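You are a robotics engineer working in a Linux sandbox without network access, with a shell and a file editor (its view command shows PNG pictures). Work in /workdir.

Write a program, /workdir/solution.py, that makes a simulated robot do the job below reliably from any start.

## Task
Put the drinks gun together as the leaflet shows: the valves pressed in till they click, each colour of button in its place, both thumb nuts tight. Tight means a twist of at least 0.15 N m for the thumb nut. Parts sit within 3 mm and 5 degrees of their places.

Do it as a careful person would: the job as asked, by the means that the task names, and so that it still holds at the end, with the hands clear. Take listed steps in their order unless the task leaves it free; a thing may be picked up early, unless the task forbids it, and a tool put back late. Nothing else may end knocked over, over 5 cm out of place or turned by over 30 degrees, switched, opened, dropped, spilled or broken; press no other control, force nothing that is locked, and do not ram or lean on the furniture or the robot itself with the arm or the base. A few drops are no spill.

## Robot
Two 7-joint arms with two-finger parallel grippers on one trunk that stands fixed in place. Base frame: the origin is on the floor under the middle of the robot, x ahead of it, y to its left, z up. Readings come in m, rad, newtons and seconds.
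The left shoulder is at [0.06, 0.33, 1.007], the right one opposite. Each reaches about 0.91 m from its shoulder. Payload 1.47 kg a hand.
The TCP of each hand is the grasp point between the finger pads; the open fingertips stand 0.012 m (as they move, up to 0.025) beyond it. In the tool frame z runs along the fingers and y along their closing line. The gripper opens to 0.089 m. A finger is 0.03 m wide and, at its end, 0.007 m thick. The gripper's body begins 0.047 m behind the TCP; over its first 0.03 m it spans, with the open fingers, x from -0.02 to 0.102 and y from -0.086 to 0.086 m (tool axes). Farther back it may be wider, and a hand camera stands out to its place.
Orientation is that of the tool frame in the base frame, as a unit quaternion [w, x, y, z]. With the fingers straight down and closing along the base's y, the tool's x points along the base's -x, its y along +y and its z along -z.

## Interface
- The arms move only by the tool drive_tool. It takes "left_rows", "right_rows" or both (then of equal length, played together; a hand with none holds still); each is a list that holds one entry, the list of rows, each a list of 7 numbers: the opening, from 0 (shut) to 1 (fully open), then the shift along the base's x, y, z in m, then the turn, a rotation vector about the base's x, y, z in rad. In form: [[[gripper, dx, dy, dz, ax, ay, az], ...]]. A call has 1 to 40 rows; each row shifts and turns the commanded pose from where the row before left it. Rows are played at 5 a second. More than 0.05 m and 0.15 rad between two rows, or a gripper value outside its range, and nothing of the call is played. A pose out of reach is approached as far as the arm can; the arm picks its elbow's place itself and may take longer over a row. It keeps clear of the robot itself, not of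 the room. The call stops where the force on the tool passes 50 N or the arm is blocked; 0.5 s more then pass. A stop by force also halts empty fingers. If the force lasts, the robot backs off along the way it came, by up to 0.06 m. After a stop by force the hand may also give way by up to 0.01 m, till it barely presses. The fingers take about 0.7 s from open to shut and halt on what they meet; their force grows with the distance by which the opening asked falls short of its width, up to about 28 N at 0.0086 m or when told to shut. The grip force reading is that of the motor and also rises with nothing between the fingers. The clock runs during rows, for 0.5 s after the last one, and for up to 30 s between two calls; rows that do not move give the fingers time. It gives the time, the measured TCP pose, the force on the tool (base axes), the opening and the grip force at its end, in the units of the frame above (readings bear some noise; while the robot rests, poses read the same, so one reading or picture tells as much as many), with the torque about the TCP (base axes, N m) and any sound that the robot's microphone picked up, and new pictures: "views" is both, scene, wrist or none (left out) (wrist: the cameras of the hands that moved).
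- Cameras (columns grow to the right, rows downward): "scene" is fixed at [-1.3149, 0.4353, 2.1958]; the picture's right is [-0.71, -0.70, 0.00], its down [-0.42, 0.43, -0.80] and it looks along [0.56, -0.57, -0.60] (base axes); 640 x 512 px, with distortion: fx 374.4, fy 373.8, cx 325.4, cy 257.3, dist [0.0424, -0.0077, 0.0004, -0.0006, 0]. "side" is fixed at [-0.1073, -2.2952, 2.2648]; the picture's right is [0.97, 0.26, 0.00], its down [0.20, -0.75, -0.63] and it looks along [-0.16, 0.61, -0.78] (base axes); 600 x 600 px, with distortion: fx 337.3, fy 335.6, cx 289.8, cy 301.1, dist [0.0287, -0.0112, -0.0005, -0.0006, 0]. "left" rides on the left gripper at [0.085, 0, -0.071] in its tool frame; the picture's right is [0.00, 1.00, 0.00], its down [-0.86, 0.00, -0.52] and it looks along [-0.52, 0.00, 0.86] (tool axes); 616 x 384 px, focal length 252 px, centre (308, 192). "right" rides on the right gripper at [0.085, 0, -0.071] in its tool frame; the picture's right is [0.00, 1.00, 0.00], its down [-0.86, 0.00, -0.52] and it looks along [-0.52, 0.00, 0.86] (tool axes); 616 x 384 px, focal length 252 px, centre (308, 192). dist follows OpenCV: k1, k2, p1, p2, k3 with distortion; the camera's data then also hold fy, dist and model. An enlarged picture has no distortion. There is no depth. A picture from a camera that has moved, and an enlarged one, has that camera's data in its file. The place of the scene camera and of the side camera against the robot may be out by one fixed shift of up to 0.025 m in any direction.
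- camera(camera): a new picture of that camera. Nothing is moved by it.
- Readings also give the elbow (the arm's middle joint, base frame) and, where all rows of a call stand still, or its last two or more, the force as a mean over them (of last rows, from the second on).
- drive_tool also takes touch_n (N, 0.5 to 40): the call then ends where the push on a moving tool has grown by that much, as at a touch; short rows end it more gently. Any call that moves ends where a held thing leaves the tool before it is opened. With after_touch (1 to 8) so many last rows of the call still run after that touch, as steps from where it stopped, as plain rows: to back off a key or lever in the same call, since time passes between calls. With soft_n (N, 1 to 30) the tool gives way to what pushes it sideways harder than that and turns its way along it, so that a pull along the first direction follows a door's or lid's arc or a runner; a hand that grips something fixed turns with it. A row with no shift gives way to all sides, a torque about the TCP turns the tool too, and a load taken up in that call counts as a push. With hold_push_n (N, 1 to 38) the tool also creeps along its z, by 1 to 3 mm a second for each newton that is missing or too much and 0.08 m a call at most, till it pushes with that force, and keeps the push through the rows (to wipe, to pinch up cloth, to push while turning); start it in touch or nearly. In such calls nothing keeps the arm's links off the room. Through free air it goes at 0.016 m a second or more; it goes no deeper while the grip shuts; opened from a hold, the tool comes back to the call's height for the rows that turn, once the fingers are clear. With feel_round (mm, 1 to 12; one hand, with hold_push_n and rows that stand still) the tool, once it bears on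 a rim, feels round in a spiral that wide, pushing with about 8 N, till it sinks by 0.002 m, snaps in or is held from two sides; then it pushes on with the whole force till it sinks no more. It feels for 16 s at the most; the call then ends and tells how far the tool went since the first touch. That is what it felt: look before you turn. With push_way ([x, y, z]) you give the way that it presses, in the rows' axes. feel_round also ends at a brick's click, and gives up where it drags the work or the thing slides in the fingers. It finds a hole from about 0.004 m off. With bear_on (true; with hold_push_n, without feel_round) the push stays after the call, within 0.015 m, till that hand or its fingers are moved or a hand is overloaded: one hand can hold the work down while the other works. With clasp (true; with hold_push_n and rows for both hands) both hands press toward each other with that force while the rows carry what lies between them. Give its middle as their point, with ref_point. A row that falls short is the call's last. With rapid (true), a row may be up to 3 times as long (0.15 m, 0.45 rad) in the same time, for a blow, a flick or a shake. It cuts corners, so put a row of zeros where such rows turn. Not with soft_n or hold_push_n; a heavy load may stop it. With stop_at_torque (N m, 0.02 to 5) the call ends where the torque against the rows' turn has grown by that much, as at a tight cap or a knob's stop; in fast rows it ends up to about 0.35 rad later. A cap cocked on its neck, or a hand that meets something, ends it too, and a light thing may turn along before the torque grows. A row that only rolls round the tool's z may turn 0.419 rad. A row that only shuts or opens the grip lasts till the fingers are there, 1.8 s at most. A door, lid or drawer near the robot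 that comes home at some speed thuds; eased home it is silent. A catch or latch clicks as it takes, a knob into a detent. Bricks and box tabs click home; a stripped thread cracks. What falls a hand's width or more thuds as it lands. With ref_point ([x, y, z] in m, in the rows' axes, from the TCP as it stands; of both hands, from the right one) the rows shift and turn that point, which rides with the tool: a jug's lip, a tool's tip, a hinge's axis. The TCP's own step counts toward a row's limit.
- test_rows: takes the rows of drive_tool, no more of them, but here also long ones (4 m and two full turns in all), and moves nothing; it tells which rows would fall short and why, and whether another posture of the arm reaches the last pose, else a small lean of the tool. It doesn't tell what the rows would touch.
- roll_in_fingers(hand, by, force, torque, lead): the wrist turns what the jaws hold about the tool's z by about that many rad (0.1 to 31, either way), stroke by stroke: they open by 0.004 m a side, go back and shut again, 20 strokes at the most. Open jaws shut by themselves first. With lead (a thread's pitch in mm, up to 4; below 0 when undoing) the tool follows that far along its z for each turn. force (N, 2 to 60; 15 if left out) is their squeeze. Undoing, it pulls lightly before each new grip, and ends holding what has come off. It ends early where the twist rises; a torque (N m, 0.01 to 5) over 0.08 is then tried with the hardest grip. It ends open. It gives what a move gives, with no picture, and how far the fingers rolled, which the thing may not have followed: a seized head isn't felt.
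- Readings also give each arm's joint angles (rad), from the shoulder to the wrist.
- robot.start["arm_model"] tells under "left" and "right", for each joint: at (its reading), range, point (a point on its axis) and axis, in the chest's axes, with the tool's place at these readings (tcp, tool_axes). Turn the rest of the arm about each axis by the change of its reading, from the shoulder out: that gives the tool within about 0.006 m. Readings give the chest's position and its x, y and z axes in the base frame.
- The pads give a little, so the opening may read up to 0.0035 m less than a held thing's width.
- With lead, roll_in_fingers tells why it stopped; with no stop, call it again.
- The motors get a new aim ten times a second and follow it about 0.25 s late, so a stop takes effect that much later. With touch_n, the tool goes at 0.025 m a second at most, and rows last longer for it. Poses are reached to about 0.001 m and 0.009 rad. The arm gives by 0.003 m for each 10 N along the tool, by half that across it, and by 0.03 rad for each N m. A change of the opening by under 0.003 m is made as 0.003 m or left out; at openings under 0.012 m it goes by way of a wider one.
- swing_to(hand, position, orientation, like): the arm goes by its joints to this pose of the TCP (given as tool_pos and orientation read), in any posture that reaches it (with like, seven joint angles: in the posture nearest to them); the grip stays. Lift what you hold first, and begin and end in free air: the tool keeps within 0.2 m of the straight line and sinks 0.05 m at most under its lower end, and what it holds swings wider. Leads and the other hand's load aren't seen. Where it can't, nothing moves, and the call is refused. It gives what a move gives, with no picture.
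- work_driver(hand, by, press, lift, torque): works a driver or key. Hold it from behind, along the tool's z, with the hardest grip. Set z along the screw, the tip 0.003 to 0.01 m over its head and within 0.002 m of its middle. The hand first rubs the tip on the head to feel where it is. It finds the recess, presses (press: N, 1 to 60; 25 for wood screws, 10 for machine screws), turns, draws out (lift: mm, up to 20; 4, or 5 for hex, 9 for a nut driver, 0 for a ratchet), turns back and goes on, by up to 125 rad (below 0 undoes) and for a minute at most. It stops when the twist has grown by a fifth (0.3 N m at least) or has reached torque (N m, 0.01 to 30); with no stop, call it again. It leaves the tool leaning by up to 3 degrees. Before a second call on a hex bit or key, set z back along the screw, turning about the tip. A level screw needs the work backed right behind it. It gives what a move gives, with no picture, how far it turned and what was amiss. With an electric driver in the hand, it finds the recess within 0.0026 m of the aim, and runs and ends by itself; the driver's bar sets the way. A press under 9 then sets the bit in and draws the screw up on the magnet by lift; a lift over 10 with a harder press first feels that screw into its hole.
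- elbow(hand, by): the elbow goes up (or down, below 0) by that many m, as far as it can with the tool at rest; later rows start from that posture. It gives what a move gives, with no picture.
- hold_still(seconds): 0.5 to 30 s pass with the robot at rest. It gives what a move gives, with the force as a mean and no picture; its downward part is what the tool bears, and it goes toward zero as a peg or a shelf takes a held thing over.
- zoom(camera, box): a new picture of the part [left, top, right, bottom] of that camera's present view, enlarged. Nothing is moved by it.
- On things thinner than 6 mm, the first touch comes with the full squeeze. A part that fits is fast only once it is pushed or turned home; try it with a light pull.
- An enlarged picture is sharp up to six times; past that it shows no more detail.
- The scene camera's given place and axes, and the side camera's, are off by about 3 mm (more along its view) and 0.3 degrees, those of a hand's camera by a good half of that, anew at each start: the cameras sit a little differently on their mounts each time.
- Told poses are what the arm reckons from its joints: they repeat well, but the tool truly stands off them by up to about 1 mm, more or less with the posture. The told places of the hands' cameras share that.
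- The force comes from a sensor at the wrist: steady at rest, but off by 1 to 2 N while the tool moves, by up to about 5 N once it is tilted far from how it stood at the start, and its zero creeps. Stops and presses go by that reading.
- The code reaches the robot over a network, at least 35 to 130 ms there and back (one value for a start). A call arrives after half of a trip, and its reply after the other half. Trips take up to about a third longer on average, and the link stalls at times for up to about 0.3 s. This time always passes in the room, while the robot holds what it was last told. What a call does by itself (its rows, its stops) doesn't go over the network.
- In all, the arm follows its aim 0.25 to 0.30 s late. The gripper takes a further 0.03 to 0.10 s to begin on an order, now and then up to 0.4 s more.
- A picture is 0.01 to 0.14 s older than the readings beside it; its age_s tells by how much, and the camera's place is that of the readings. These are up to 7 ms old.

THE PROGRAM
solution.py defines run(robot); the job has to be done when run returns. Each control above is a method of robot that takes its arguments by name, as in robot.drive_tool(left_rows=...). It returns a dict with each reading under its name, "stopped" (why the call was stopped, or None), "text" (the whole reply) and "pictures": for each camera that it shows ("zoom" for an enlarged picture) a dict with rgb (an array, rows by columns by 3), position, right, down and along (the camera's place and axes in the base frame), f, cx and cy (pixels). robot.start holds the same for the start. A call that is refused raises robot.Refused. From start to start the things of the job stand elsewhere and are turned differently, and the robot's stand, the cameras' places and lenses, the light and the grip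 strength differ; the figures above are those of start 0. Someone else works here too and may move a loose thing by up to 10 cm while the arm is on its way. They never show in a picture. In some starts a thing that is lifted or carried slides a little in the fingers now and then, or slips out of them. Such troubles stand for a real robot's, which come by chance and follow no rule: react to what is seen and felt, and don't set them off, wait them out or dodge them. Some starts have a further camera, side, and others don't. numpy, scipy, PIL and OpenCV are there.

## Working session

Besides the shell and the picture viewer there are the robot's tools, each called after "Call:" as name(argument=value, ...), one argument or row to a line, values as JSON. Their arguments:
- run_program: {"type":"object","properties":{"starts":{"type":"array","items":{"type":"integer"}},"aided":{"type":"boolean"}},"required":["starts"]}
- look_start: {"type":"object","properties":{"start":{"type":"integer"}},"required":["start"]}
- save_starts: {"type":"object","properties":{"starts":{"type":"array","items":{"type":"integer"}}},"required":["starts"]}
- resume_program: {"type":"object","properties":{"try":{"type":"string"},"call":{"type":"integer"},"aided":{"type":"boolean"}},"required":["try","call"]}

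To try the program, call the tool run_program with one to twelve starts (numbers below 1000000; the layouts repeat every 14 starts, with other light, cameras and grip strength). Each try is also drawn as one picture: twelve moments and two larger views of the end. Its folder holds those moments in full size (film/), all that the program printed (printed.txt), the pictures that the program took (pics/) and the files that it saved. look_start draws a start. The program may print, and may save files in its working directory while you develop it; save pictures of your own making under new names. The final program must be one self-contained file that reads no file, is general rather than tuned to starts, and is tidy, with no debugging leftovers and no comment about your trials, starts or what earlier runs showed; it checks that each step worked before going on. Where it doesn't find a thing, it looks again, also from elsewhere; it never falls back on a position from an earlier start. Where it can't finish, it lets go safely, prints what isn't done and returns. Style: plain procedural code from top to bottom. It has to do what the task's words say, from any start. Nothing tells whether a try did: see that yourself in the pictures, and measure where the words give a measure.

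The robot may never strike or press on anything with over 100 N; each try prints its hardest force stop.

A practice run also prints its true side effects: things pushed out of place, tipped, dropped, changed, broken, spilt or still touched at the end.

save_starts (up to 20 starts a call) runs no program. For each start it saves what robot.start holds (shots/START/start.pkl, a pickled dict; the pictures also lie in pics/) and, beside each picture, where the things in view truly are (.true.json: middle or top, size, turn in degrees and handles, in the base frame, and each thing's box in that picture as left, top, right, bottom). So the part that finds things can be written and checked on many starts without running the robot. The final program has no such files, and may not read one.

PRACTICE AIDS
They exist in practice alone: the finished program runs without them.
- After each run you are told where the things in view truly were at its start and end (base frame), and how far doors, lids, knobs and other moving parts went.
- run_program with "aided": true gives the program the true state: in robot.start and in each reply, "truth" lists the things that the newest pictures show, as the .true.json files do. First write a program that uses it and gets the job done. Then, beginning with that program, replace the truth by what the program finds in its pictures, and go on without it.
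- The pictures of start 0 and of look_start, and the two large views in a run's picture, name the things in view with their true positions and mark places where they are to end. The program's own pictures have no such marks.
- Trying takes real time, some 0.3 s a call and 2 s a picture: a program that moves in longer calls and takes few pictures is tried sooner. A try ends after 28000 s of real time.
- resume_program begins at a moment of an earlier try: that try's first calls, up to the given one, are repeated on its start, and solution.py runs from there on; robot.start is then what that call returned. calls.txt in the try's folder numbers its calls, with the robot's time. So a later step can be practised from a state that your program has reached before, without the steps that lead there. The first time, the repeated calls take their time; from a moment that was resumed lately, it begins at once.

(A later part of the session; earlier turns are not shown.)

```bash
cd /workdir && ./L runs/050_start94 | awk '/\[189\]/{f=1} f' | grep -v "test \[" | grep -v " drive " | cut -c1-200 | head -150; ./L runs/050_start94 | tail -20 | cut -c1-200
```

```text
[189] PLAN valve right cost 0.212 0.026 (0.65, 0, 0, 0) yaws 0.524 0.258
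[192] measure valve [-0.07 -0.11 0. ] [656.01 184.62 733.63] 0.663
[198] TROUBLE valve the part slipped out of the fingers
[218] still retainer [0. 0. 0. 0.83 0. 0.85]
[218] still face plate [0.78 0. 0.66 0. 0. 0. ]
[218] still yellow button [0. 0.75 0. 0. 0.72 0. ]
[218] still nut [0.74 0. 0.66 0. 0. 0. ]
[218] still orange button [0. 0.75 0. 0. 0. 0. ]
[218] still red button [0.72 0.7 0.45 0. 0. 0. ]
[218] still nut [0. 0. 0. 0.58 0. 0.75]
[218] still blue button [0.61 0.69 0.7 0. 0. 0. ]
[218] still white button [0.61 0.64 0.49 0. 0.23 0.23]
[218] still green button [0.55 0.63 0. 0. 0.47 0. ]
[224] locate valve [752.24 78.45 735.68] [756.88 82.76 736.68] [ 1. -0.01 0.01] 0.35 gap -0.072 False
[230] locate valve [708.23 53.54 795.17] [701.56 45.08 779.63] [ 0.99 0.06 -0.11] 0.285 gap -11.147 False
[236] locate valve [870.72 -39.94 735.68] [873.55 -51.48 721.47] [ 0.99 -0.05 0.13] 0.243 gap -17.058 False
[242] locate valve [744.57 86.97 751.81] [755.8 82.73 741.32] [ 0.99 -0.03 -0.1 ] 0.349 gap -1.524 False
[248] locate valve [707.34 -21.34 795.17] [700.62 -16.56 795.57] [-1. 0.03 -0.09] 0.218 gap -3.618 False
[254] locate valve [ 760.77 -262.77 735.68] [ 765.58 -262.58 719.69] [-0.04 -0.95 0.3 ] 0.105 gap -21.202 False
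[260] locate valve [598.7 35.62 782.06] [600.29 36.52 776.39] [-0.99 -0.05 -0.14] 0.221 gap -2.191 False
[266] locate valve [635.18 6.5 740.72] [629.12 14.27 733.88] [-0.99 0.11 -0.03] 0.152 gap -2.754 False
[268] swing r 0 t 373.4 [ 359.7 -379.5 1036.7] F [-0.4, -0.5, -0.5] M [0.07, -0.08, 0.04] w 88.8 0.0 
[271] mount left [ 84.52 0.09 -74.02] 0.742
[283] swing l 0 t 389.0 [ 359.5 379.8 1035.9] F [-0.8, -0.5, 0.9] M [0.08, -0.02, 0.03] w 88.8 0.1 
[295] locate valve [697.79 55.38 767.95] [700.52 45.54 785.07] [ 1. 0.03 -0.09] 0.278 gap -9.073 False
[297] swing r 0 t 411.9 [ 359.5 -380. 1036.8] F [-0.4, -0.4, -0.5] M [0.04, -0.09, 0.03] w 88.8 0.0 
[303] locate valve [808.22 54.53 766.94] [816.67 48.91 792.37] [-0.93 -0.02 -0.36] 0.242 gap -2.963 False
[305] swing l 0 t 432.4 [ 360. 379.3 1037. ] F [-0.9, -0.5, 1.2] M [0.07, -0.02, 0.02] w 88.8 0.0 
[311] locate valve [ 933.89 -377.62 735.68] [ 936.64 -383.75 728.96] [ 0.94 -0.24 -0.24] 0.141 gap -9.27 False
[317] locate valve [ 862.8 -115.74 735.68] [ 866.79 -103.77 754.92] [-0.99 0.01 -0.16] 0.317 gap 17.883 False
[323] locate valve [811.31 -25.73 755.84] [802.34 -18.73 772.97] [ 1. -0.05 0.02] 0.217 gap -4.892 False
[325] swing r 0 t 477.8 [ 359.5 -379.4 1036.8] F [0.0, -0.6, -0.6] M [0.08, -0.04, 0.05] w 88.8 0.1 
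[331] locate valve [865.66 248.93 735.68] [877.49 250.59 712.74] [0.99 0.01 0.16] 0.246 gap -26.214 False
[333] swing l 0 t 496.3 [ 360.5 379.4 1036.8] F [-0.9, -0.4, 1.1] M [0.05, -0.02, 0.03] w 88.8 0.0 
[339] locate valve [ 895.09 -399.74 735.68] [ 891.39 -413.99 742.94] [-0.04 0.9 0.43] 0.284 gap 0.301 False
[345] locate valve [ 915.37 -280.95 735.68] [ 917.58 -268.92 733.13] [0.06 0.97 0.22] 0.042 gap -6.705 False
[346] TROUBLE valve it is nowhere to be seen
[365] still retainer [0. 0. 0. 0.83 0. 0.85]
[365] still face plate [0.8 0. 0.65 0. 0. 0. ]
[365] still yellow button [0. 0.76 0. 0. 0.73 0. ]
[365] still nut [0.74 0. 0.67 0. 0. 0. ]
[365] still orange button [0. 0.75 0. 0. 0. 0. ]
[365] still red button [0.71 0.7 0.43 0. 0. 0. ]
[365] still nut [0. 0. 0. 0.52 0. 0.72]
[365] still blue button [0.61 0.69 0.67 0. 0. 0. ]
[365] still white button [0.63 0.67 0.47 0. 0.33 0.26]
[365] still green button [0.53 0.62 0. 0. 0.47 0. ]
[371] locate valve [751.38 78.92 735.68] [757.14 82.58 735.49] [1. 0. 0.01] 0.341 gap -1.362 False
[377] locate valve [707.68 54.63 795.17] [702.8 48.01 783.19] [1. 0.03 0.08] 0.227 gap -8.254 False
[382] swing r 0 t 572.2 [ 359.7 -379.7 1036.8] F [-0.6, -0.5, -0.7] M [0.05, -0.12, 0.04] w 88.8 0.0 
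[385] locate valve [798.13 52.61 745.76] [812.52 45.82 733.32] [ 0.92 -0.1 -0.39] 0.226 gap -8.525 False
[391] locate valve [705.62 55.66 750.8 ] [711.4 36.22 738.34] [-0.02 0.91 -0.42] 0.206 gap -10.267 False
[397] locate valve [870.95 101.79 735.68] [871.06 110.14 755.78] [-0.27 0.42 -0.86] 0.151 gap 10.248 False
[403] locate valve [804.08 52.34 788.11] [816.71 46.34 794.15] [-0.97 -0.06 -0.23] 0.179 gap -2.142 False
[409] locate valve [634.8 6.99 740.72] [618.14 5.61 739.33] [ 0.03 0.65 -0.76] 0.199 gap -5.237 False
[415] locate valve [689.31 38.94 795.17] [686.44 37.6 780.35] [ 0.17 -0.52 -0.84] 0.176 gap -6.845 False
[429] swing l 0 t 666.9 [ 360. 378.9 1036.7] F [-1.2, -0.5, 1.0] M [0.08, -0.08, 0.05] w 88.8 0.0 
[437] swing r 0 t 675.5 [ 359.7 -379.4 1036.8] F [-0.5, -0.2, -0.3] M [0.01, -0.08, 0.02] w 88.8 0.1 
[443] locate valve [961.97 247.8 735.68] [954.79 237.7 715.98] [ 0.95 -0.03 0.3 ] 0.176 gap -24.94 False
[449] locate valve [943.51 223.63 735.68] [965.23 226.46 724.86] [0.16 0.98 0.08] 0.095 gap -12.972 False
[455] locate valve [807.21 47.25 795.17] [801.97 65.35 796.18] [ 0.18 -0.98 0.07] 0.226 gap 3.138 False
[460] swing l 0 t 721.4 [ 360.7 379.3 1036.9] F [-1.1, -0.3, 1.3] M [0.04, -0.04, 0.03] w 88.8 0.0 
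[463] locate valve [960.02 73.26 735.68] [950.27 59.96 729.72] [ 0.95 -0.06 0.31] 0.142 gap -11.332 False
[469] locate valve [712.56 -25.84 767.95] [701.57 -15.48 780.6 ] [ 0.99 -0.13 -0.01] 0.141 gap -11.038 False
[474] swing r 0 t 752.7 [ 359.4 -379.3 1036.9] F [-0.4, -0.5, -0.4] M [0.06, -0.09, 0.05] w 88.8 0.0 
[477] locate valve [747.31 76.15 735.68] [757.04 82.59 736.01] [ 1. -0. 0.01] 0.341 gap -0.733 False
[483] locate valve [ 758.92 -267.11 735.68] [ 751.47 -280.36 734.94] [0.65 0.48 0.59] 0.091 gap -9.423 False
[489] locate valve [809.13 54.42 767.95] [817.05 48.82 792.28] [-0.93 -0. -0.36] 0.222 gap -3.048 False
[490] TROUBLE valve it is nowhere to be seen
[493] swing l 0 t 798.2 [ 359.6 379.7 1036.6] F [-1.0, -0.6, 0.6] M [0.08, -0.07, 0.04] w 88.8 0.0 
[511] still retainer [0. 0. 0. 0.83 0. 0.85]
[511] still face plate [0.79 0. 0.64 0. 0. 0. ]
[511] still yellow button [0. 0.76 0. 0. 0.72 0. ]
[511] still nut [0.76 0. 0.66 0. 0. 0. ]
[511] still orange button [0. 0.76 0. 0. 0. 0. ]
[511] still red button [0.73 0.71 0.43 0. 0. 0. ]
[511] still nut [0. 0. 0. 0.5 0. 0.71]
[511] still blue button [0.57 0.7 0.69 0. 0. 0. ]
[511] still white button [0.65 0.67 0.46 0. 0.33 0.34]
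[511] still green button [0.51 0.62 0. 0. 0.47 0. ]
[517] locate valve [751.7 74.15 735.68] [757.01 82.85 735.56] [1. 0.01 0.02] 0.355 gap -1.362 False
[523] locate valve [707.87 50.76 795.17] [702.79 45.04 778.9 ] [0.99 0.09 0.07] 0.236 gap -11.067 False
[528] swing r 0 t 848.5 [ 359.7 -379.7 1036.2] F [-0.2, -0.6, -0.2] M [0.08, -0.02, 0.05] w 88.8 0.1 
[531] locate valve [798.42 52.96 745.76] [812.85 44.45 731.22] [ 0.91 -0.07 -0.41] 0.246 gap -9.256 False
[536] swing l 0 t 868.2 [ 359.9 379.4 1036.8] F [-1.1, -0.7, 0.6] M [0.1, -0.08, 0.06] w 88.8 0.2 
[539] locate valve [870.71 -39.54 735.68] [872.55 -49.92 729.43] [-0.97 -0.02 -0.22] 0.193 gap -8.533 False
[545] locate valve [706.3 55.28 750.8 ] [701.2 44. 739.54] [1. 0.02 0.07] 0.279 gap -12.282 False
[551] locate valve [744.77 85.18 751.81] [744.75 81.58 758.26] [ 0. -0. 1.] 0.304 gap 0.388 False
[557] locate valve [689.08 53.11 795.17] [678.78 46.71 785.33] [ 0.97 -0.05 0.24] 0.271 gap -4.485 False
[563] locate valve [ 761.76 -259.4 735.68] [ 766.13 -262.72 719.51] [-0.05 -0.95 0.31] 0.115 gap -21.544 False
[565] swing r 0 t 938.5 [ 359.6 -379.8 1036.6] F [-0.3, -0.5, -0.9] M [0.05, -0.11, 0.04] w 88.8 0.0 
[579] swing l 0 t 953.7 [ 360.1 379.2 1037.7] F [-1.1, -0.5, 1.1] M [0.07, -0.05, 0.04] w 88.8 0.1 
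[591] locate valve [747.45 76.14 735.68] [756.69 83.09 736.45] [1. 0.01 0.02] 0.352 gap -0.514 False
[597] locate valve [706.32 46.55 795.17] [700.74 45.71 781.52] [ 0.99 0.14 -0.07] 0.241 gap -10.355 False
[603] locate valve [706.34 -17.79 795.17] [700.61 -15.55 794.31] [-1. 0.02 -0.09] 0.225 gap -4.63 False
[605] swing r 0 t 1005.9 [ 359.7 -380. 1036.7] F [0.0, -0.7, -0.7] M [0.09, -0.05, 0.05] w 88.8 0.2 
[611] locate valve [811.46 54.7 768.95] [806.42 47.26 775.76] [0. 0. 1.] 0.244 gap -7.486 False
[617] locate valve [806.18 47.07 795.17] [802.83 65.76 798.09] [ 0.08 -0.99 -0.08] 0.202 gap 3.012 False
[623] locate valve [707.93 -25.78 766.94] [699.9 -17.16 742.95] [-0.99 0.1 -0.04] 0.149 gap -10.027 False
[629] locate valve [ 759.2 -265.13 735.68] [ 744.78 -277.99 739.12] [0.77 0.4 0.49] 0.09 gap -4.219 False
[631] swing l 0 t 1062.7 [ 359.9 379.5 1037.2] F [-1.0, -0.4, 0.9] M [0.05, -0.06, 0.03] w 88.8 0.1 
[637] locate valve [ 859.96 -161.04 735.68] [ 873.52 -159.63 713.82] [-0.98 0.04 -0.17] 0.253 gap -23.393 False
[638] TROUBLE valve it is nowhere to be seen
[657] still retainer [0. 0. 0. 0.83 0. 0.85]
[657] still face plate [0.79 0. 0.65 0. 0. 0. ]
[657] still yellow button [0. 0.76 0. 0. 0.74 0. ]
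[657] still nut [0.75 0. 0.67 0. 0. 0. ]
[657] still orange button [0. 0.75 0. 0. 0. 0. ]
[657] still red button [0.72 0.72 0.44 0. 0. 0. ]
[657] still nut [0. 0. 0. 0.54 0. 0.72]
[657] still blue button [0.57 0.69 0.71 0. 0. 0. ]
[657] still white button [0.62 0.66 0.49 0. 0.23 0.26]
[657] still green button [0.53 0.63 0. 0. 0.49 0. ]
[663] locate valve [752.96 73.13 735.68] [757. 82.67 736.41] [ 1. -0.01 0.01] 0.352 gap -0.391 False
[669] locate valve [707.72 51.95 795.17] [699.6 46.79 789.73] [ 0.97 -0. -0.25] 0.26 gap -5.725 False
[675] locate valve [870.21 -38.63 735.68] [873.06 -48.76 726.95] [0.99 0.01 0.16] 0.225 gap -12.019 False
[681] locate valve [798.36 52.28 745.76] [812.92 44.87 731.32] [ 0.9 -0.17 -0.39] 0.23 gap -8.986 False
[687] locate valve [746.85 82.99 749.79] [756.99 82.87 736.18] [ 1. -0.01 0.01] 0.344 gap -0.619 False
[693] locate valve [706.3 55.73 755.84] [700.44 44.89 748.99] [1. 0.04 0.08] 0.245 gap -11.913 False
[699] locate valve [ 762.13 -260.7 735.68] [ 773.92 -246.87 730.29] [ 0.01 0.99 -0.15] 0.084 gap -6.654 False
[705] locate valve [810.95 20.78 830.47] [831.05 28.23 813.41] [0.97 0.02 0.23] 0.174 gap -0.062 False
[707] swing r 0 t 1205.2 [ 359.8 -380. 1036.6] F [-0.3, -0.6, -0.9] M [0.06, -0.09, 0.07] w 88.8 0.0 
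[721] swing l 0 t 1220.4 [ 360.1 379.8 1037.4] F [-1.3, -0.5, 0.7] M [0.06, -0.11, 0.05] w 88.8 0.1 
[733] locate valve [748.12 75.93 735.68] [756.89 82.89 736.13] [ 1. -0.02 0.01] 0.342 gap -0.717 False
[739] locate valve [706.66 -18.37 795.17] [700.54 -15.57 794.6 ] [-1. 0.02 -0.08] 0.204 gap -4.605 False
[745] locate valve [706.89 47.09 795.17] [700.3 46.04 786.22] [ 0.98 0.17 -0.03] 0.225 gap -7.884 False
[747] swing r 0 t 1271.5 [ 360.1 -379.7 1036.7] F [0.2, -0.5, -0.9] M [0.07, -0.04, 0.05] w 88.8 0.0 
[753] locate valve [815.72 46.67 795.17] [804.84 70.96 796.25] [ 0.16 0.1 -0.98] 0.209 gap 15.775 False
[759] locate valve [713.51 -25.52 766.94] [700.03 -16.12 747.31] [ 1. -0.04 0.05] 0.149 gap -11.022 False
[761] swing l 0 t 1301.9 [ 360. 379.5 1036.1] F [-1.3, -0.5, 0.8] M [0.06, -0.09, 0.04] w 88.8 0.1 
[767] locate valve [ 861.42 -160.23 735.68] [ 872.28 -159.82 721.18] [-0.98 0.06 -0.18] 0.255 gap -16.117 False
[773] locate valve [816.13 -17.45 795.17] [809.84 -13.65 775.09] [ 0.02 0.98 -0.2 ] 0.186 gap -9.352 False
[779] locate valve [ 759.75 -265.52 735.68] [ 763.8 -262.53 718.89] [ 0.01 -0.95 0.31] 0.1 gap -22.117 False
[780] TROUBLE valve it is nowhere to be seen
[799] still retainer [0. 0. 0. 0.83 0. 0.85]
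[799] still face plate [0.78 0. 0.63 0. 0. 0. ]
[799] still yellow button [0. 0.76 0. 0. 0.72 0. ]
[799] still nut [0.76 0. 0.66 0. 0. 0. ]
[799] still orange button [0. 0.76 0. 0. 0. 0. ]
[799] still red button [0.72 0.72 0.41 0. 0. 0. ]
[799] still nut [0. 0. 0. 0.49 0. 0.73]
[799] still blue button [0.6 0.69 0.68 0. 0. 0. ]
[799] still white button [0.66 0.64 0.44 0. 0.3 0.3 ]
[799] still green button [0.53 0.63 0. 0. 0.47 0. ]
[805] locate valve [752.08 73.41 735.68] [757.07 82.65 735.71] [ 1. -0.01 0.01] 0.356 gap -1.111 False
[811] locate valve [708.21 51.96 795.17] [701.37 44.78 780.38] [ 0.98 0.19 -0. ] 0.229 gap -11.286 False
[817] locate valve [871.33 -40.27 735.68] [871.53 -49.73 734.03] [-0.99 -0.01 -0.14] 0.239 gap -2.693 False
[823] locate valve [797.86 52.57 745.76] [815.9 43.54 729.36] [ 0.9 -0.1 -0.41] 0.221 gap -11.222 False
[829] locate valve [745.5 83.91 750.8 ] [755.21 82.82 741.26] [ 0.99 -0.02 -0.13] 0.319 gap -1.705 False
[835] locate valve [706.05 55.28 752.82] [701.41 44.01 737.89] [1. 0.01 0.1 ] 0.288 gap -11.48 False
[1260] test ['every row is in reach', "{'every row is in reach': ''}"]
[1261] drive r 12 t 2092.8 [638.7 195. 815.5] F [0.23, 0.69, -0.65] M [0.0, -0.04, 0.03] w 88.8 0.1 
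[1263] test ['every row is in reach', "{'every row is in reach': ''}"]
[1264] drive r 8 t 2095.2 [472.3 140.3 924.2] F [-0.61, -0.16, -0.67] M [-0.02, -0.02, 0.03] w 88.8 0.2 
[1266] test ['every row is in reach', "{'every row is in reach': ''}"]
[1267] drive r 7 t 2097.4 [653. 140.1 925.3] F [0.66, -0.32, -0.71] M [-0.02, -0.07, 0.03] w 88.8 0.0 
[1268] still retainer [0. 0. 0. 0.84 0. 0.85]
[1268] still face plate [0.78 0. 0.65 0. 0. 0. ]
[1268] still yellow button [0. 0.77 0. 0. 0.7 0. ]
[1268] still nut [0.75 0. 0.66 0. 0. 0. ]
[1268] still orange button [0. 0.76 0. 0. 0. 0. ]
[1268] still red button [0.71 0.7 0.45 0. 0. 0. ]
[1268] still nut [0. 0. 0. 0.53 0. 0.72]
[1268] still blue button [0.57 0.69 0.7 0. 0. 0. ]
[1268] still white button [0.63 0.7 0.49 0. 0.25 0.27]
[1268] still green button [0.55 0.64 0. 0. 0.49 0. ]
[1268] still valve [0.18 0. 0. 0.45 0. 0.5 ]
[1269] TROUBLE valve no hand has the room and the reach to take it and put it in
[1270] drive r 6 t 2103.5 [652.5 140. 971.5] F [0.0, 0.2, -0.7] M [-0.04, -0.03, 0.01] w 88.8 0.1 
[1271] swing r 0 t 2106.4 [ 360. -380. 1036.7] F [0.0, 0.0, -0.5] M [-0.03, -0.03, 0.02] w 88.8 0.1 
```

```bash
cd /workdir && cat src/g_handle.py src/g_tip.py src/h_job.py
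```

```text
# ---------------------------------------------------------------- taking and placing

def grip_pose(kind, place, yaw, tilt, shift=0.0, roll=0.0, higher=0.0):
    """The tool's pose for holding an upright part whose foot is at place."""
    grip = GRIPS[kind]
    corner = place + (grip["height"] + higher) * UP + (shift - grip["behind"]) * heading(yaw)
    return corner_pose(corner, yaw, tilt, grip["width"], roll)


def pick_pose(part, angle, style):
    """The tool's pose for taking a part as it lies, turned by angle from the part's own yaw."""
    (place, axes), (offset, tool) = part["pose"], grip_pose(part["kind"], np.zeros(3), angle, *style)
    return place + axes @ offset, axes @ tool


def plans_for(part, seats, hand):
    """The ways for a hand to take a part and to put it on one of the seats, each with its cost.

    A plate close to the gun is taken off its middle or with the hand rolled away, one that lies flat higher up.
    """
    kind, blocks = part["kind"], obstacles(part)
    taking, leaving = hand_points(GRIPS[kind]["take"]), hand_points(GRIPS[kind]["release"])
    turns, shifts, rolls, heights = np.radians(np.arange(-180, 180, 15)), [0], [0], [0]
    if kind in PLATES:
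        turns, shifts, rolls = (0, np.pi), (0, -0.01, 0.01), (0, -0.08, 0.08, -0.16, 0.16, -0.24, 0.24)
        heights = [0, 1.3 * MM - GRIPS[kind]["height"]]
    for style in itertools.product((0.45, 0.55, 0.65, 0.75), shifts, rolls, heights):
        tilt, shift, roll, higher = style
        if kind in PLATES and GRIPS[kind]["height"] + higher + PLATE_HALF[1] * abs(roll) > part_height(kind) - 3.5 * MM:
            continue
        base = ((tilt - 0.65) / 0.14) ** 2 + 250 * abs(shift) + 30 * abs(roll) + 2000 * higher
        base += 4 * (hand != state["working"])
        picks = [pick_pose(part, angle, style) for angle in turns]
        pick_costs = [pose_cost(hand, pick, taking, blocks) for pick in picks]
        for seat, end_turn in itertools.product(seats, turns) if np.isfinite(min(pick_costs)) else ():
            foot = on_gun(seat) + (ENTRIES[kind]["deepest"] + 0.04 * abs(roll)) * UP
            yaw = yaw_of(state["gun"][1]) + end_turn
            end = grip_pose(kind, foot, yaw, *style)
            end_cost = pose_cost(hand, end, leaving, blocks)
            if kind == "nut":
                end_cost += reach_cost(hand, grip_pose(kind, foot, yaw - NUT_STROKE, tilt))
            for pick, pick_cost, pick_turn in zip(picks, pick_costs, turns):
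                straight = kind in PLATES or (kind == "button" and pick_turn == end_turn)
                cost = base + pick_cost + end_cost + 0.2 * abs(pick_turn - end_turn)
                cost += 7 * (kind == "button" and not straight)
                if np.isfinite(cost):
                    yield {"cost": cost, "hand": hand, "seat": seat, "style": style, "tilt": tilt, "pick": pick,
                           "pick_turn": pick_turn, "pick_cost": pick_cost, "end": end, "yaw": yaw, "straight": straight}


def best_plan(part, seats):
    """The easiest way to take a part straight to one of the seats, or None."""
    if part["pose"][1][2, 2] < (0.7 if part["kind"] in PLATES else 0.999):
        return None
    plans = sorted((plan for hand in HANDS for plan in plans_for(part, seats, hand)), key=lambda plan: plan["cost"])
    if not plans:
        return None
    hand = plans[0]["hand"]
    use(hand)
    for plan in [plan for plan in plans if plan["hand"] == hand and plan["cost"] < plans[0]["cost"] + 6][:24:3]:
        pick, end = plan["pick"], plan["end"]
        if reachable(hand, [raised(pick, 0.1), pick, raised(pick, 0.1), raised(end, 0.05), end]):
            return plan
    return plans[0]


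def measure_loose(hand, part):
    """Measure a part from close above, where the hand now is. Gives whether it shows there."""
    kind, (place, axes) = part["kind"], part["pose"]
    pic = look(hand, middle_of(kind, place, axes), 0.16 if kind in PLATES else 0.06)
    freedoms = level_slides(6 * MM) + [spin(UP, 0.06)] if kind in PLATES else level_slides(9 * MM)
    step = (0.8 if kind in PLATES else 0.5) * MM
    fitted, support = match_part([pic], part["name"], part["pose"], freedoms, step=step)
    log("measure", part["name"], (fitted[0] - place) / MM, fitted[0] / MM, support)  #DEV
    if support < (0.5 if kind in PLATES else 0.27):
        return False
    if kind == "button" and axes[2, 2] > 0.999:
        fitted = fitted[0], about_z(label_yaw(pic, fitted[0], yaw_of(axes)))
    part["pose"] = fitted
    return True


def grasp(hand, part, approach, width, slack=3 * MM, in_hand=None):
    """Follow the approach till the open jaws are round a part, and shut them."""
    state["mishaps"].append(approach[-1])
    creep(hand, *approach[1:])
    shut = set_jaws(hand, 0.0) + MM
    if shut < 6 * MM or abs(shut - width) > slack:
        raise Trouble("the fingers did not shut on it")
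    state["mishaps"].pop()
    state["loose"] = [other for other in state["loose"] if other is not part]
    place, axes = pose(hand)
    in_hand = in_hand or ((part["pose"][0] - place) @ axes, axes.T @ part["pose"][1])
    state["held"] = dict(part, in_hand=in_hand, width=max(width, shut))


def take(part, plan):
    hand, kind, yaw = plan["hand"], part["kind"], yaw_of(part["pose"][1])
    come_to(hand, raised(plan["pick"], 0.075 if kind in PLATES else 0.04), GRIPS[kind]["take"], plan["yaw"])
    if not measure_loose(hand, part):
        raise Trouble("it is no longer where it was seen")
    label_turn = (yaw_of(part["pose"][1]) - yaw) * (kind == "button")
    target = pick_pose(part, plan["pick_turn"] - label_turn, plan["style"])
    move(hand, raised(target, 0.04), settle=1)
    grasp(hand, part, [raised(target, 0.04), target], GRIPS[kind]["width"])
    move(hand, raised(target, 0.012), raised(target, 0.04), pace=7 * MM)


def holding(hand):
    return bool(state["held"]) and state["jaws"][hand] == 0 and reading(hand, "opening") > 5 * MM


def held_pose(hand):
    (place, axes), (offset, turned) = pose(hand), state["held"]["in_hand"]
    return place + axes @ offset, axes @ turned


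def measure_held(hand):
    """See how the part now sits between the pads: it can slide along them and pitch."""
    if not holding(hand):
        raise Trouble("the part slipped out of the fingers")
    kind, (place, axes), start = state["held"]["kind"], pose(hand), held_pose(hand)
    ahead, side = start[1].T[:2] if kind in PLATES else (heading(yaw_of(axes)), axes[:, 1])
    pic = look(hand, start[0] + part_height(kind) * UP, 0.15 if kind in PLATES else 0.05)
    if kind in PLATES:
        coarse = [slide(ahead, 8 * MM), slide(side, 0.8 * MM), slide(UP, 3 * MM), spin(side, 0.1)]
        fine = [slide(side, MM), slide(UP, MM), spin(ahead, 0.1), spin(UP, 0.01)]
        fitted, _ = fit_part([pic], kind, *start, coarse, step=0.8 * MM)
        fitted, support = fit_part([pic], kind, *fitted, fine)
    else:
        fitted, support = fit_part([pic], kind, *start, [slide(ahead, 7 * MM), slide(side, MM)])
        pitched, better = fit_part([pic], kind, *fitted, [slide(ahead, 5 * MM), spin(side, 0.25)])
        log("  pitched", (pitched[0] - start[0]) @ ahead / MM, Rotation.from_matrix(pitched[1] @ start[1].T).as_rotvec() @ side, better)  #DEV
        if better > support + 0.04:
            fitted, support = pitched, better
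    log("held", np.array([ahead, side, UP]) @ (fitted[0] - start[0]) / MM, np.array([ahead, side, UP]) @ Rotation.from_matrix(fitted[1] @ start[1].T).as_rotvec() / MM, support)  #DEV
    if support > 0.3:
        state["held"]["in_hand"] = (fitted[0] - place) @ axes, axes.T @ fitted[1]


def seat_pose(plan):
    """The tool's pose that has the held part upright on its seat."""
    offset, turned = state["held"]["in_hand"]
    axes = plan["end"][1]
    axes = Rotation.align_vectors([UP], [axes @ turned[:, 2]])[0].as_matrix() @ axes
    if plan["straight"]:
        askew = wrap(yaw_of(state["gun"][1]) - yaw_of(axes @ turned), np.pi)
        axes = about_z(np.clip(askew, -0.12, 0.12)) @ axes
    return on_gun(plan["seat"]) - axes @ offset, axes


def work_in(hand, kind, level):
    """Sink the held part toward its seat, pushing harder where it sticks. Gives the height left over it."""
    entry = ENTRIES[kind]
    feel_down(hand, pose(hand)[0][2] - level - entry["deepest"])
    for push in entry["pushes"]:
        left = pose(hand)[0][2] - level
        log("left", push, left / MM)  #DEV
        if left < entry["deepest"] + 2 * MM or (push > 8 and left > entry["rim"] - 1.2 * MM):
            break
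        bear_down(hand, push)
        if kind in PLATES:
            wiggle(hand)
            if force(hand)[2] < push - 1:
                rest = pose(hand)[0][2] - level - entry["deepest"]
                go(hand, raised(state["aim"][hand], -rest), pace=1.5 * MM, touch_n=3)
    left = pose(hand)[0][2] - level
    if force(hand)[2] > 2.5:
        bear_down(hand, 0)
    return left


def insert(plan):
    """Work the held part into its seat, a little aside if it lands on the rim. Gives the height left over the seat."""
    hand, kind = plan["hand"], state["held"]["kind"]
    entry = ENTRIES[kind]
    travel(hand, raised(seat_pose(plan), obstacles()[:, -1].max() + 0.015 - on_gun(plan["seat"])[2]))
    for again, aside in enumerate(np.array([(0, 0), (0, 0), (1.5, 0), (-1.5, 0), (0, 1.3), (0, -1.3)]) * MM):
        measure_held(hand)
        place, axes = seat_pose(plan)
        place = place + about_z(plan["yaw"]) @ np.append(aside, 0)
        settle_at(hand, raised((place, axes), entry["rim"] + 5 * MM))
        left = work_in(hand, kind, place[2])
        log("in", left / MM, (pose(hand)[0] - place) / MM)  #DEV
        if left < entry["will do" if again else "well in"] and holding(hand):
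            return left
        move(hand, raised(pose(hand), entry["rim"] + 8 * MM - left), pace=6 * MM, settle=1)
    raise Trouble("it would not go into its place")


def release(hand):
    set_jaws(hand, GRIPS[state["held"]["kind"]]["release"])
    state["held"] = None


# ---------------------------------------------------------------- setting parts right

def bite(kind, offset, turned):
    """Where the two pads meet a round part, and how much of its length they then hold.

    The part's pose is given in the tool's axes, from the middle of the pads' ends.
    """
    def under_pads(points, margin):
        return (np.abs(points[..., 0]) < 0.015 - margin) & (points[..., 2] < -margin)

    heights = np.arange(0.5 * MM, part_height(kind), MM)
    radii = STACKS[kind][np.searchsorted(STACKS[kind][:, 2], heights), 0]
    core = offset + heights[:, None] * turned[:, 2]
    skin = core[:, None] + radii[:, None, None] * (circle(0, 0, 0, 1, 24)[:, :3] @ turned.T)
    covered = skin[under_pads(skin, -MM), 1]
    if not len(covered):
        return 0.0, 0.0, 0.0
    low, high = covered.min(), covered.max()
    if abs(turned[1, 2]) < 0.01:
        return low, high, MM * np.sum(under_pads(core, 1.5 * MM) & (2 * radii > high - low - 3.2 * MM))
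    ends = [np.abs(skin[..., 1] - end) < 1.5 * MM for end in (low, high)]
    return low, high, 16 * MM * min(under_pads(skin[end], MM).mean() for end in ends)


def way_down(kind, offset, turned):
    """The tilt at which best to set down a part held so, and what that costs: least if it then stands."""
    axis = turned[:, 2]
    upright = np.arctan2(axis[0], -axis[2])
    for further, slack, cost in ((0, 0.3 if kind == "button" else 0.26, 0), (np.pi / 2, 0.25, 12),
                                 (-np.pi / 2, 0.25, 12), (np.pi, 0.2, 24)):
        wanted = wrap(upright + further)
        tilt = np.clip(wanted, TILTS[0], TILTS[-1])
        up = UP @ leaning(0, tilt)
        spare = -0.015 * abs(up[0]) - ((offset + part_points(kind) @ turned.T) @ up).min()
        if abs(tilt - wanted) <= slack and spare > (-2 if cost else 1.5) * MM:
            return tilt, cost + 12 * abs(tilt - wanted) + max(0, 3 - spare / MM)
    return 0.0, np.inf


def loose_grips(part):
    """The ways to grip a round part however it lies, each with what it costs to set the part right from there.

    A part that lies nearly square to the pads is taken to come square; another one can only be moved.
    """
    kind, (place, axes) = part["kind"], part["pose"]
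    middle, lowest = middle_of(kind, place, axes), (place + part_points(kind) @ axes.T)[:, 2].min()
    for angle, tilt in itertools.product(np.radians(np.arange(0, 360, 12)), TILTS):
        yaw = np.arctan2(axes[1, 2], axes[0, 2]) + angle
        tool = leaning(yaw, tilt)
        reach, hand = min((reach_cost(hand, (middle, tool)) + 3 * (hand != state["working"]), hand) for hand in HANDS)
        if not np.isfinite(reach):
            continue
        turned = tool.T @ axes
        askew = abs(turned[1, 2])
        if askew < 0.22:
            turned = Rotation.align_vectors([turned[:, 2] * [1, 0, 1]], [turned[:, 2]])[0].as_matrix() @ turned
        for ahead, height in itertools.product(np.arange(-21, 22, 3.0), (2, 4, 5.4, 7, 10, 14, 19)):
            corner = np.append(middle[:2], lowest + height * MM) + ahead * MM * heading(yaw)
            tips = corner + tool[:, 0] * (0.015 if tilt >= 0 else -0.015)
            offset = (middle - tips) @ tool - middle_of(kind, 0, turned)
            low, high, length = bite(kind, offset, turned)
            if length >= 5 * MM and high - low > 9 * MM:
                end_tilt, cost = way_down(kind, offset, turned) if askew < 0.22 else (tilt, 18 + 6 * (askew < 0.97))
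                shift = np.array([0, (low + high) / 2, -fingertip(high - low)])
                yield {"cost": cost + reach + 15 * askew * (askew < 0.22) + max(0, 5 - length / (2 * MM)), "hand": hand,
                       "yaw": yaw, "target": (tips + tool @ shift, tool), "width": high - low,
                       "in_hand": (offset - shift, turned), "end_tilt": end_tilt}


def approach_to(target, points, blocks):
    """A path to a pose, from above or else from behind, and what it costs for want of room."""
    cost, behind = crowding(points, target, solid(blocks)), (target[0] - 0.04 * heading(yaw_of(target[1])), target[1])
    if np.isfinite(cost) or not np.isfinite(crowding(points, target, blocks)):
        return [raised(target, 0.04), target], cost
    path = [raised(behind, 0.04), behind, target]
    return path, 3 + max(crowding(points, step, blocks) for step in steps_along(path))


def best_grips(part):
    """The best few grips for which there is room, each with an opening and an approach."""
    blocks, found = obstacles(part), []
    for grip in sorted(loose_grips(part), key=lambda grip: grip["cost"]):
        if not np.isfinite(grip["cost"]) or (len(found) > 5 and grip["cost"] > found[5]["cost"]):
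            break
        between_pads = np.vstack([pad_points(share * grip["width"]) for share in (0.0, 0.5, 1.0)])
        for opening, extra in ((grip["width"] + 13 * MM, 0), (grip["width"] + 8 * MM, 4)):
            approach, cost = approach_to(grip["target"], np.vstack([hand_points(opening), between_pads]), blocks)
< truncated lines 285-411 >
... / MM, sweep["press"], "yaw", yaw_of(start[1]), start[1][2, 0], len(sweep["in"]), len(sweep["out"]))  #DEV
    use(hand)
    state["mishaps"].append(start)
    come_to(hand, sweep["in"][0], 0.0, yaw_of(state["gun"][1]))
    creep(hand, *[raised(step, sweep["press"]) for step in sweep["in"][1:]], touch=4)
    if sweep["press"]:
        feel_down(hand, 2 * sweep["press"], touch=2.0)
        bear_down(hand, 7 if part["kind"] in PLATES else 5)
    go(hand, (state["aim"][hand][0] + end[0] - start[0], end[1]), pace=4 * MM, touch_n=7 + 7 * (part["kind"] in PLATES))
    short = (pose(hand)[0] - end[0]) * [1, 1, 0]
    move(hand, *[(place + short + sweep["press"] * UP, axes) for place, axes in sweep["out"]], pace=7 * MM)
    return find_again(part, middle_of(part["kind"], *part["pose"]) + end[0] - start[0] + short)


def set_right(part, grips):
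    """Move a round part that has fallen over, or stands awkwardly, a step nearer to standing free. Gives it anew."""
    hand = grips[0]["hand"]
    use(hand)
    if hand not in state["calibrated"]:
        look_down(part["pose"][0], 0.25, yaw_of(state["gun"][1]), hand)
    grip = next((grip for grip in grips if grip["hand"] == hand and reachable(hand, grip["approach"])), grips[0])
    log("REGRIP", part["name"], hand, grip["cost"], "yaw", grip["yaw"], "tilt", np.arctan2(grip["target"][1][2, 0], -grip["target"][1][2, 2]), grip["end_tilt"], "axis", grip["in_hand"][1][:, 2], len(grip["approach"]), grip["width"], grip["opening"])  #DEV
    state["mishaps"].append(grip["target"])
    come_to(hand, grip["approach"][0], grip["opening"], yaw_of(state["gun"][1]))
    state["mishaps"].pop()
    seen = part["pose"][0]
    measure_loose(hand, part)
    approach = [(place + part["pose"][0] - seen, axes) for place, axes in grip["approach"]]
    move(hand, approach[0], settle=1)
    grasp(hand, part, approach, grip["width"], 0.025, grip["in_hand"])
    state["held"]["end_tilt"] = grip["end_tilt"]
    move(hand, *[raised(step, 1.5 * MM) for step in approach[::-1]], pace=7 * MM)
    return find_again(part, set_down(hand, clear_spot(hand, grip["end_tilt"])))


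def back_off():
    """After trouble: rise, and set down what the hand still holds where it can be taken again."""
    hand, held = state["working"], state["held"]
    if holding(hand) and not go(hand, raised(pose(hand), 0.045), pace=5 * MM, touch_n=12):
        offset, turned = held["in_hand"]
        if held["kind"] in PLATES:
            axes = held["pose"][1] @ turned.T
            set_down(hand, (held["pose"][0] - axes @ offset, axes))
        else:
            set_down(hand, clear_spot(hand, held.get("end_tilt", np.arctan2(turned[0, 2], -turned[2, 2]))))
        return
    state["held"] = None
    if state["jaws"][hand] == 0:
        set_jaws(hand, min(float(reading(hand, "opening")) + 6 * MM, FULL_OPENING))
    place, axes = pose(hand)
    if room(hand_points(state["jaws"][hand]), (place, axes), solid(obstacles()[1:])) < -3 * MM and axes[2, 0] > 0.8:
        place = place - 0.04 * heading(yaw_of(axes))
    go(hand, (place, axes), raised((place, axes), 0.045), pace=0.01)


# ---------------------------------------------------------------- the job

def feel_top(hand, point, yaw, tilt, above, opening=0.0):
    """Touch a level top near point with the fingertips. Gives the pose for point and the height over it."""
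    target = corner_pose(point, yaw, tilt, opening)
    state["jaws"][hand] = opening
    move(hand, raised(target, above + 6 * MM), settle=2)
    settle_at(hand, raised(target, above))
    touched = feel_down(hand, above + 7 * MM)
    height = pose(hand)[0][2] - target[0][2] - 0.4 * MM
    log("top", touched, (pose(hand)[0] - target[0]) / MM)  #DEV
    if not touched or height < -4.5 * MM:
        raise Trouble("it is not in its place")
    return target, height


def press_home(plan, left):
    """Press a valve that stands in its bore with the shut fingers till it clicks."""
    hand, top = plan["hand"], on_gun(plan["seat"]) + part_height("valve") * UP
    lift(hand, 0.02)
    for _ in range(3):
        target, _ = feel_top(hand, top, plan["yaw"], plan["tilt"], left + 4 * MM)
        clicked = any("snap" in str(bear_down(hand, push).get("heard")) for push in (14, 21, 27, 33, 38, 43))
        bear_down(hand, 3)
        height = pose(hand)[0][2] - target[0][2]
        log("pressed", clicked, height / MM)  #DEV
        move(hand, raised(target, 0.03), pace=0.012)
        if height < (4 if clicked else 2.5) * MM:
            return
    raise Trouble("it did not click home")


def pat_down(plan, left):
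    """Feel with the fingertips on its long edges whether a plate lies on its seat, and work it down if not."""
    hand, (kind, seat) = plan["hand"], state["built"][-1]
    lift(hand, 0.03)
    for push in (4, 7, 10, 14, 0):
        target, left = feel_top(hand, on_gun(seat) + part_height(kind) * UP, plan["yaw"], plan["tilt"],
                                left + 4 * MM, opening=0.046)
        if left < 1.5 * MM or not push:
            break
        bear_down(hand, push)
        wiggle(hand)
    move(hand, raised(target, 0.04), pace=0.012)
    if left > 2.8 * MM:
        raise Trouble("it does not lie flat on its seat")


def round_the_stud(stud, start, angle):
    angles = np.linspace(0, angle, int(np.ceil(abs(angle) / 0.11)) + 1)[1:]
    return [(stud + about_z(a) @ (start[0] - stud), about_z(a) @ start[1]) for a in angles]


def start_thread(plan):
    """Turn the nut on its stud under a light push till a light pull no longer lifts it."""
    hand, stud, start = plan["hand"], held_pose(plan["hand"])[0], pose(plan["hand"])
    for _ in range(9):
        preload = give(hand)[:3, :3] @ (-2.5 * UP)
        stroke = [start] + round_the_stud(stud, start, -NUT_STROKE)
        if go(hand, *[(place + preload, axes) for place, axes in stroke], stop_at_torque=0.25):
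            return
        end = stroke[-1]
        go(hand, (end[0] - preload, end[1]), settle=3)
        pull = force(hand)[2]
        log("pull", pull, (pose(hand)[0] - end[0]) / MM)  #DEV
        go(hand, end)
        if pull < -1.2:
            return
        held = state["held"]
        release(hand)
        move(hand, *round_the_stud(stud, end, NUT_STROKE), settle=1)
        set_jaws(hand, 0.0)
        state["held"] = held
        if not holding(hand):
            raise Trouble("the nut fell off its stud")
    raise Trouble("the nut did not take the thread")


def tighten(plan):
    """Spin a started nut down by stroking its rim with the pads, then turn it tight in a grip.

    It is tight once three strokes in a row meet the twist asked. Each is then played to its end
    with the pads slipping, because a hand that was stopped swings back a little.
    """
    hand, tilt, first = plan["hand"], plan["tilt"], plan["yaw"]
    yaw, foot, opening = first - NUT_STROKE / 2, on_gun(plan["seat"]), GRIPS["nut"]["release"]

    def beside(ahead, left):
        return grip_pose("nut", foot + about_z(yaw) @ [ahead * MM, left * MM, 0], yaw, tilt)

    def spin_down(cycles):
        move(hand, beside(0, 0), pace=0.01)
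        strokes = [beside(*corner) for corner in ((-9, -7), (0, -7), (9, -7), (9, 7), (0, 7), (-9, 7))]
        go(hand, beside(-9, 0), *strokes * cycles, beside(-9, 0), beside(0, 0))

    def thread_left():
        move(hand, raised(beside(0, 0), 0.022))
        _, height = feel_top(hand, foot + part_height("nut") * UP, yaw, tilt, 8 * MM, opening=0.012)
        move(hand, raised(beside(0, 0), 0.022))
        set_jaws(hand, opening)
        return height

    def twist(least):
        start = grip_pose("nut", foot, first, tilt)
        move(hand, start, pace=0.01, settle=1)
        if set_jaws(hand, 0.0) < 0.018:
            raise Trouble("the nut is not on its stud")
        stroke = round_the_stud(foot, start, -NUT_STROKE)
        resisted = "torque" in (go(hand, *stroke, stop_at_torque=least) or "")
        log("stroke", least, resisted, yaw_of(pose(hand)[1]) - first)  #DEV
        if resisted:
            go(hand, stroke[-1])
        set_jaws(hand, opening)
        return resisted

    spin_down(27)
    for again, least in enumerate((0.22, 0.22, 0.22, 0.2, 0.2, 0.18, 0.16)):
        tight = twist(least) and twist(least) and twist(least)
        left = thread_left()
        if tight and left < (2.2 + 0.25 * again) * MM:
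            return
        spin_down(int(np.clip(4 + left / (0.25 * MM), 4, 24)))
    raise Trouble("the nut did not come tight")


def check_seated(name, plan):
    """Look at the gun from above: a button or a plate has to show on its seat."""
    kind, seat = state["built"][-1]
    pic = inspect_gun(plan["hand"], plan["yaw"])
    if kind not in ("valve", "nut"):
        place = on_gun(seat)
        (found, _), support = match_part([pic], name, (place, state["gun"][1]), level_slides(4 * MM), step=0.8 * MM)
        log("seated", name, (found - place) / MM, support)  #DEV
        if support < 0.28 or np.linalg.norm(found - place) > 2.8 * MM:
            raise Trouble("it does not sit in its place")


def loose_part(name):
    """The loose part of this name to take next: one that has strayed, else the nearest."""
    parts = [part for part in state["loose"] if part["name"] == name]
    if not parts:
        raise Trouble("it is nowhere to be seen")
    shoulder = state["shoulder"][state["working"]]
    return min(parts, key=lambda part: np.linalg.norm(part["pose"][0] - shoulder) - ("sure" in part))


def fetch(part, seats):
    """Take a part, after setting it right if it can't be taken well as it lies. Gives the plan for it."""
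    for _ in range(8):
        plan = best_plan(part, seats)
        bother = plan["pick_cost"] if plan else np.inf
        grips = best_grips(part) if part["kind"] in STACKS and bother > 14 else []
        least = min([bother - 8] + [grip["cost"] for grip in grips])
        sweep = best_sweep(part) if least > 22 else None
        if sweep and sweep["cost"] < least:
            part = sweep_out(part, sweep)
        elif grips and grips[0]["cost"] + 8 < bother:
            part = set_right(part, grips)
        elif plan:
            log("PLAN", part["name"], plan["hand"], "cost", plan["cost"], bother, plan["style"], "yaws", yaw_of(plan["pick"][1]), plan["yaw"])  #DEV
            hand, yaw = state["seen_from"] or (None, 0.0)
            if hand != plan["hand"] or (part["kind"] in PLATES and abs(wrap(yaw - plan["yaw"])) > 0.3):
                inspect_gun(plan["hand"], plan["yaw"])
            take(part, plan)
            return plan
        else:
            break
    raise Trouble("no hand has the room and the reach to take it and put it in")


def sits_on(part, seat):
    offset, upright = part["pose"][0] - on_gun(seat), part["pose"][1][2, 2] > 0.99
    return upright and np.hypot(*offset[:2]) < 3.5 * MM and offset[2] < ENTRIES[part["kind"]]["rim"]


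def return_to(part, plan):
    """Come back to a part that already sits on its seat, and grip it if it is a nut. Gives its height over the seat."""
    hand, kind = plan["hand"], part["kind"]
    inspect_gun(hand, plan["yaw"])
    left = part["pose"][0][2] - on_gun(plan["seat"])[2]
    part["pose"] = on_gun(plan["seat"]) + left * UP, part["pose"][1]
    target = grip_pose(kind, part["pose"][0], plan["yaw"], plan["tilt"])
    state["jaws"][hand] = GRIPS[kind]["release"]
    travel(hand, raised(target, 0.04))
    state["loose"] = [other for other in state["loose"] if other is not part]
    if kind == "nut":
        grasp(hand, part, [raised(target, 0.04), target], GRIPS[kind]["width"])
    return left + 2 * MM


def install(name, places):
    """Fetch a part and fit it at a free one of these places; after trouble, look round and try again.

    If the trouble lasts, a part that has strayed is searched for anew, for it may have been mistaken.
    """
    kind, count, plan = kind_of(name), len(state["built"]), None
    seats = [place + SEAT_HEIGHTS[kind] * UP for place in places]
    seats = [seat for seat in seats if not any(np.allclose(seat, taken) for _, taken in state["built"])]
    for attempt in range(9):
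        try:
            if attempt:
                back_off()
            if attempt and attempt % 3 == 0:
                state["loose"] = [part for part in state["loose"] if part["name"] != name or "sure" not in part]
            if plan and kind == "button" and missing(name):
                state["loose"].append({"kind": kind, "name": name, "pose": (on_gun(plan["seat"]), state["gun"][1])})
            if attempt or missing(name):
                take_stock()
                snapshot()  #DEV
            part = loose_part(name)
            if plan and sits_on(part, plan["seat"]):
                left = return_to(part, plan)
            else:
                plan = fetch(part, seats)
                left = insert(plan)
            if kind == "nut":
                start_thread(plan)
            if state["held"]:
                release(plan["hand"])
            state["built"].append((kind, plan["seat"]))
            if kind == "valve":
                press_home(plan, left)
            elif kind in PLATES:
                pat_down(plan, left)
            elif kind == "nut":
                tighten(plan)
            else:
                lift(plan["hand"], 0.03)
            check_seated(name, plan)
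            state["wanted"].remove(name)
            checkpoint(f"b{count + 1}")  #DEV
            return
        except Trouble as trouble:
            print(f"{name}: {trouble}")
            log("TROUBLE", name, trouble)  #DEV
            del state["built"][count:]
            state["seen_from"] = None
    raise Trouble(f"the {name} could not be fitted")


def stand_clear():
    """Leave the working hand empty and away from the work."""
    hand = state["working"]
    if hand is None:
        return
    with contextlib.suppress(Trouble):
        if state["gun"] is not None and state["wanted"]:
            back_off()
    with contextlib.suppress(Trouble):
        if holding(hand):
            feel_down(hand, pose(hand)[0][2] - table_height(), touch=4.0, pace=4 * MM)
            release(hand)
            lift(hand, 0.045)
    with contextlib.suppress(Trouble):
        if not holding(hand):
            park(hand)


def run(robot):
    steps = [("valve", [bore]) for bore in BORES] + [("retainer", [np.zeros(3)])]
    steps += [(f"{colour} button", [bore]) for colour, bore in zip(LEAFLET_COLOURS, BORES)]
    steps += [("face plate", [np.zeros(3)]), ("nut", STUDS), ("nut", STUDS)]
    begin(robot)
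    state["wanted"] = [name for name, _ in steps]
    try:
        find_gun()
        state["gun"] = raised(state["gun"], feel_handle(state["working"]))
        survey_kit()
        checkpoint("b0")  #DEV
        for name, places in steps:
            install(name, places)
        print("The drinks gun is put together.")
    except Trouble as trouble:
        print(f"Stopped: {trouble}. Not done: {', '.join(state['wanted'])}.")
    stand_clear()
```

```bash
cd /workdir && ls runs/050_start94 runs/050_start94/pics | head -40; cat show.py; ls runs/050_start94 | wc -l
```

```text
runs/050_start94:
calls.txt
cp_b0.pkl
cp_b1.pkl
cp_b2.pkl
cp_b3.pkl
cp_b4.pkl
cp_b5.pkl
film
film.png
log.txt
p0005.pkl
p0006.pkl
p0009.pkl
p0017.pkl
p0020.pkl
p0023.pkl
p0026.pkl
p0029.pkl
p0032.pkl
p0036.pkl
p0039.pkl
p0046.pkl
p0064.pkl
p0068.pkl
p0075.pkl
p0095.pkl
p0099.pkl
p0106.pkl
p0126.pkl
p0130.pkl
p0137.pkl
p0157.pkl
p0161.pkl
p0168.pkl
p0188.pkl
p0192.pkl
p0203.pkl
p0206.pkl
p0209.pkl
from dev import *
import sys
run=sys.argv[1] if sys.argv[1].startswith('runs') else lastrun('' if sys.argv[1]=='-' else sys.argv[1])
ns=[int(a) for a in sys.argv[4:]] or allpics(run)
print(run,ns)
mont([bgr(getpic(run,n)) for n in ns],'pics/m.png',int(sys.argv[2]),False,float(sys.argv[3]))
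356
```

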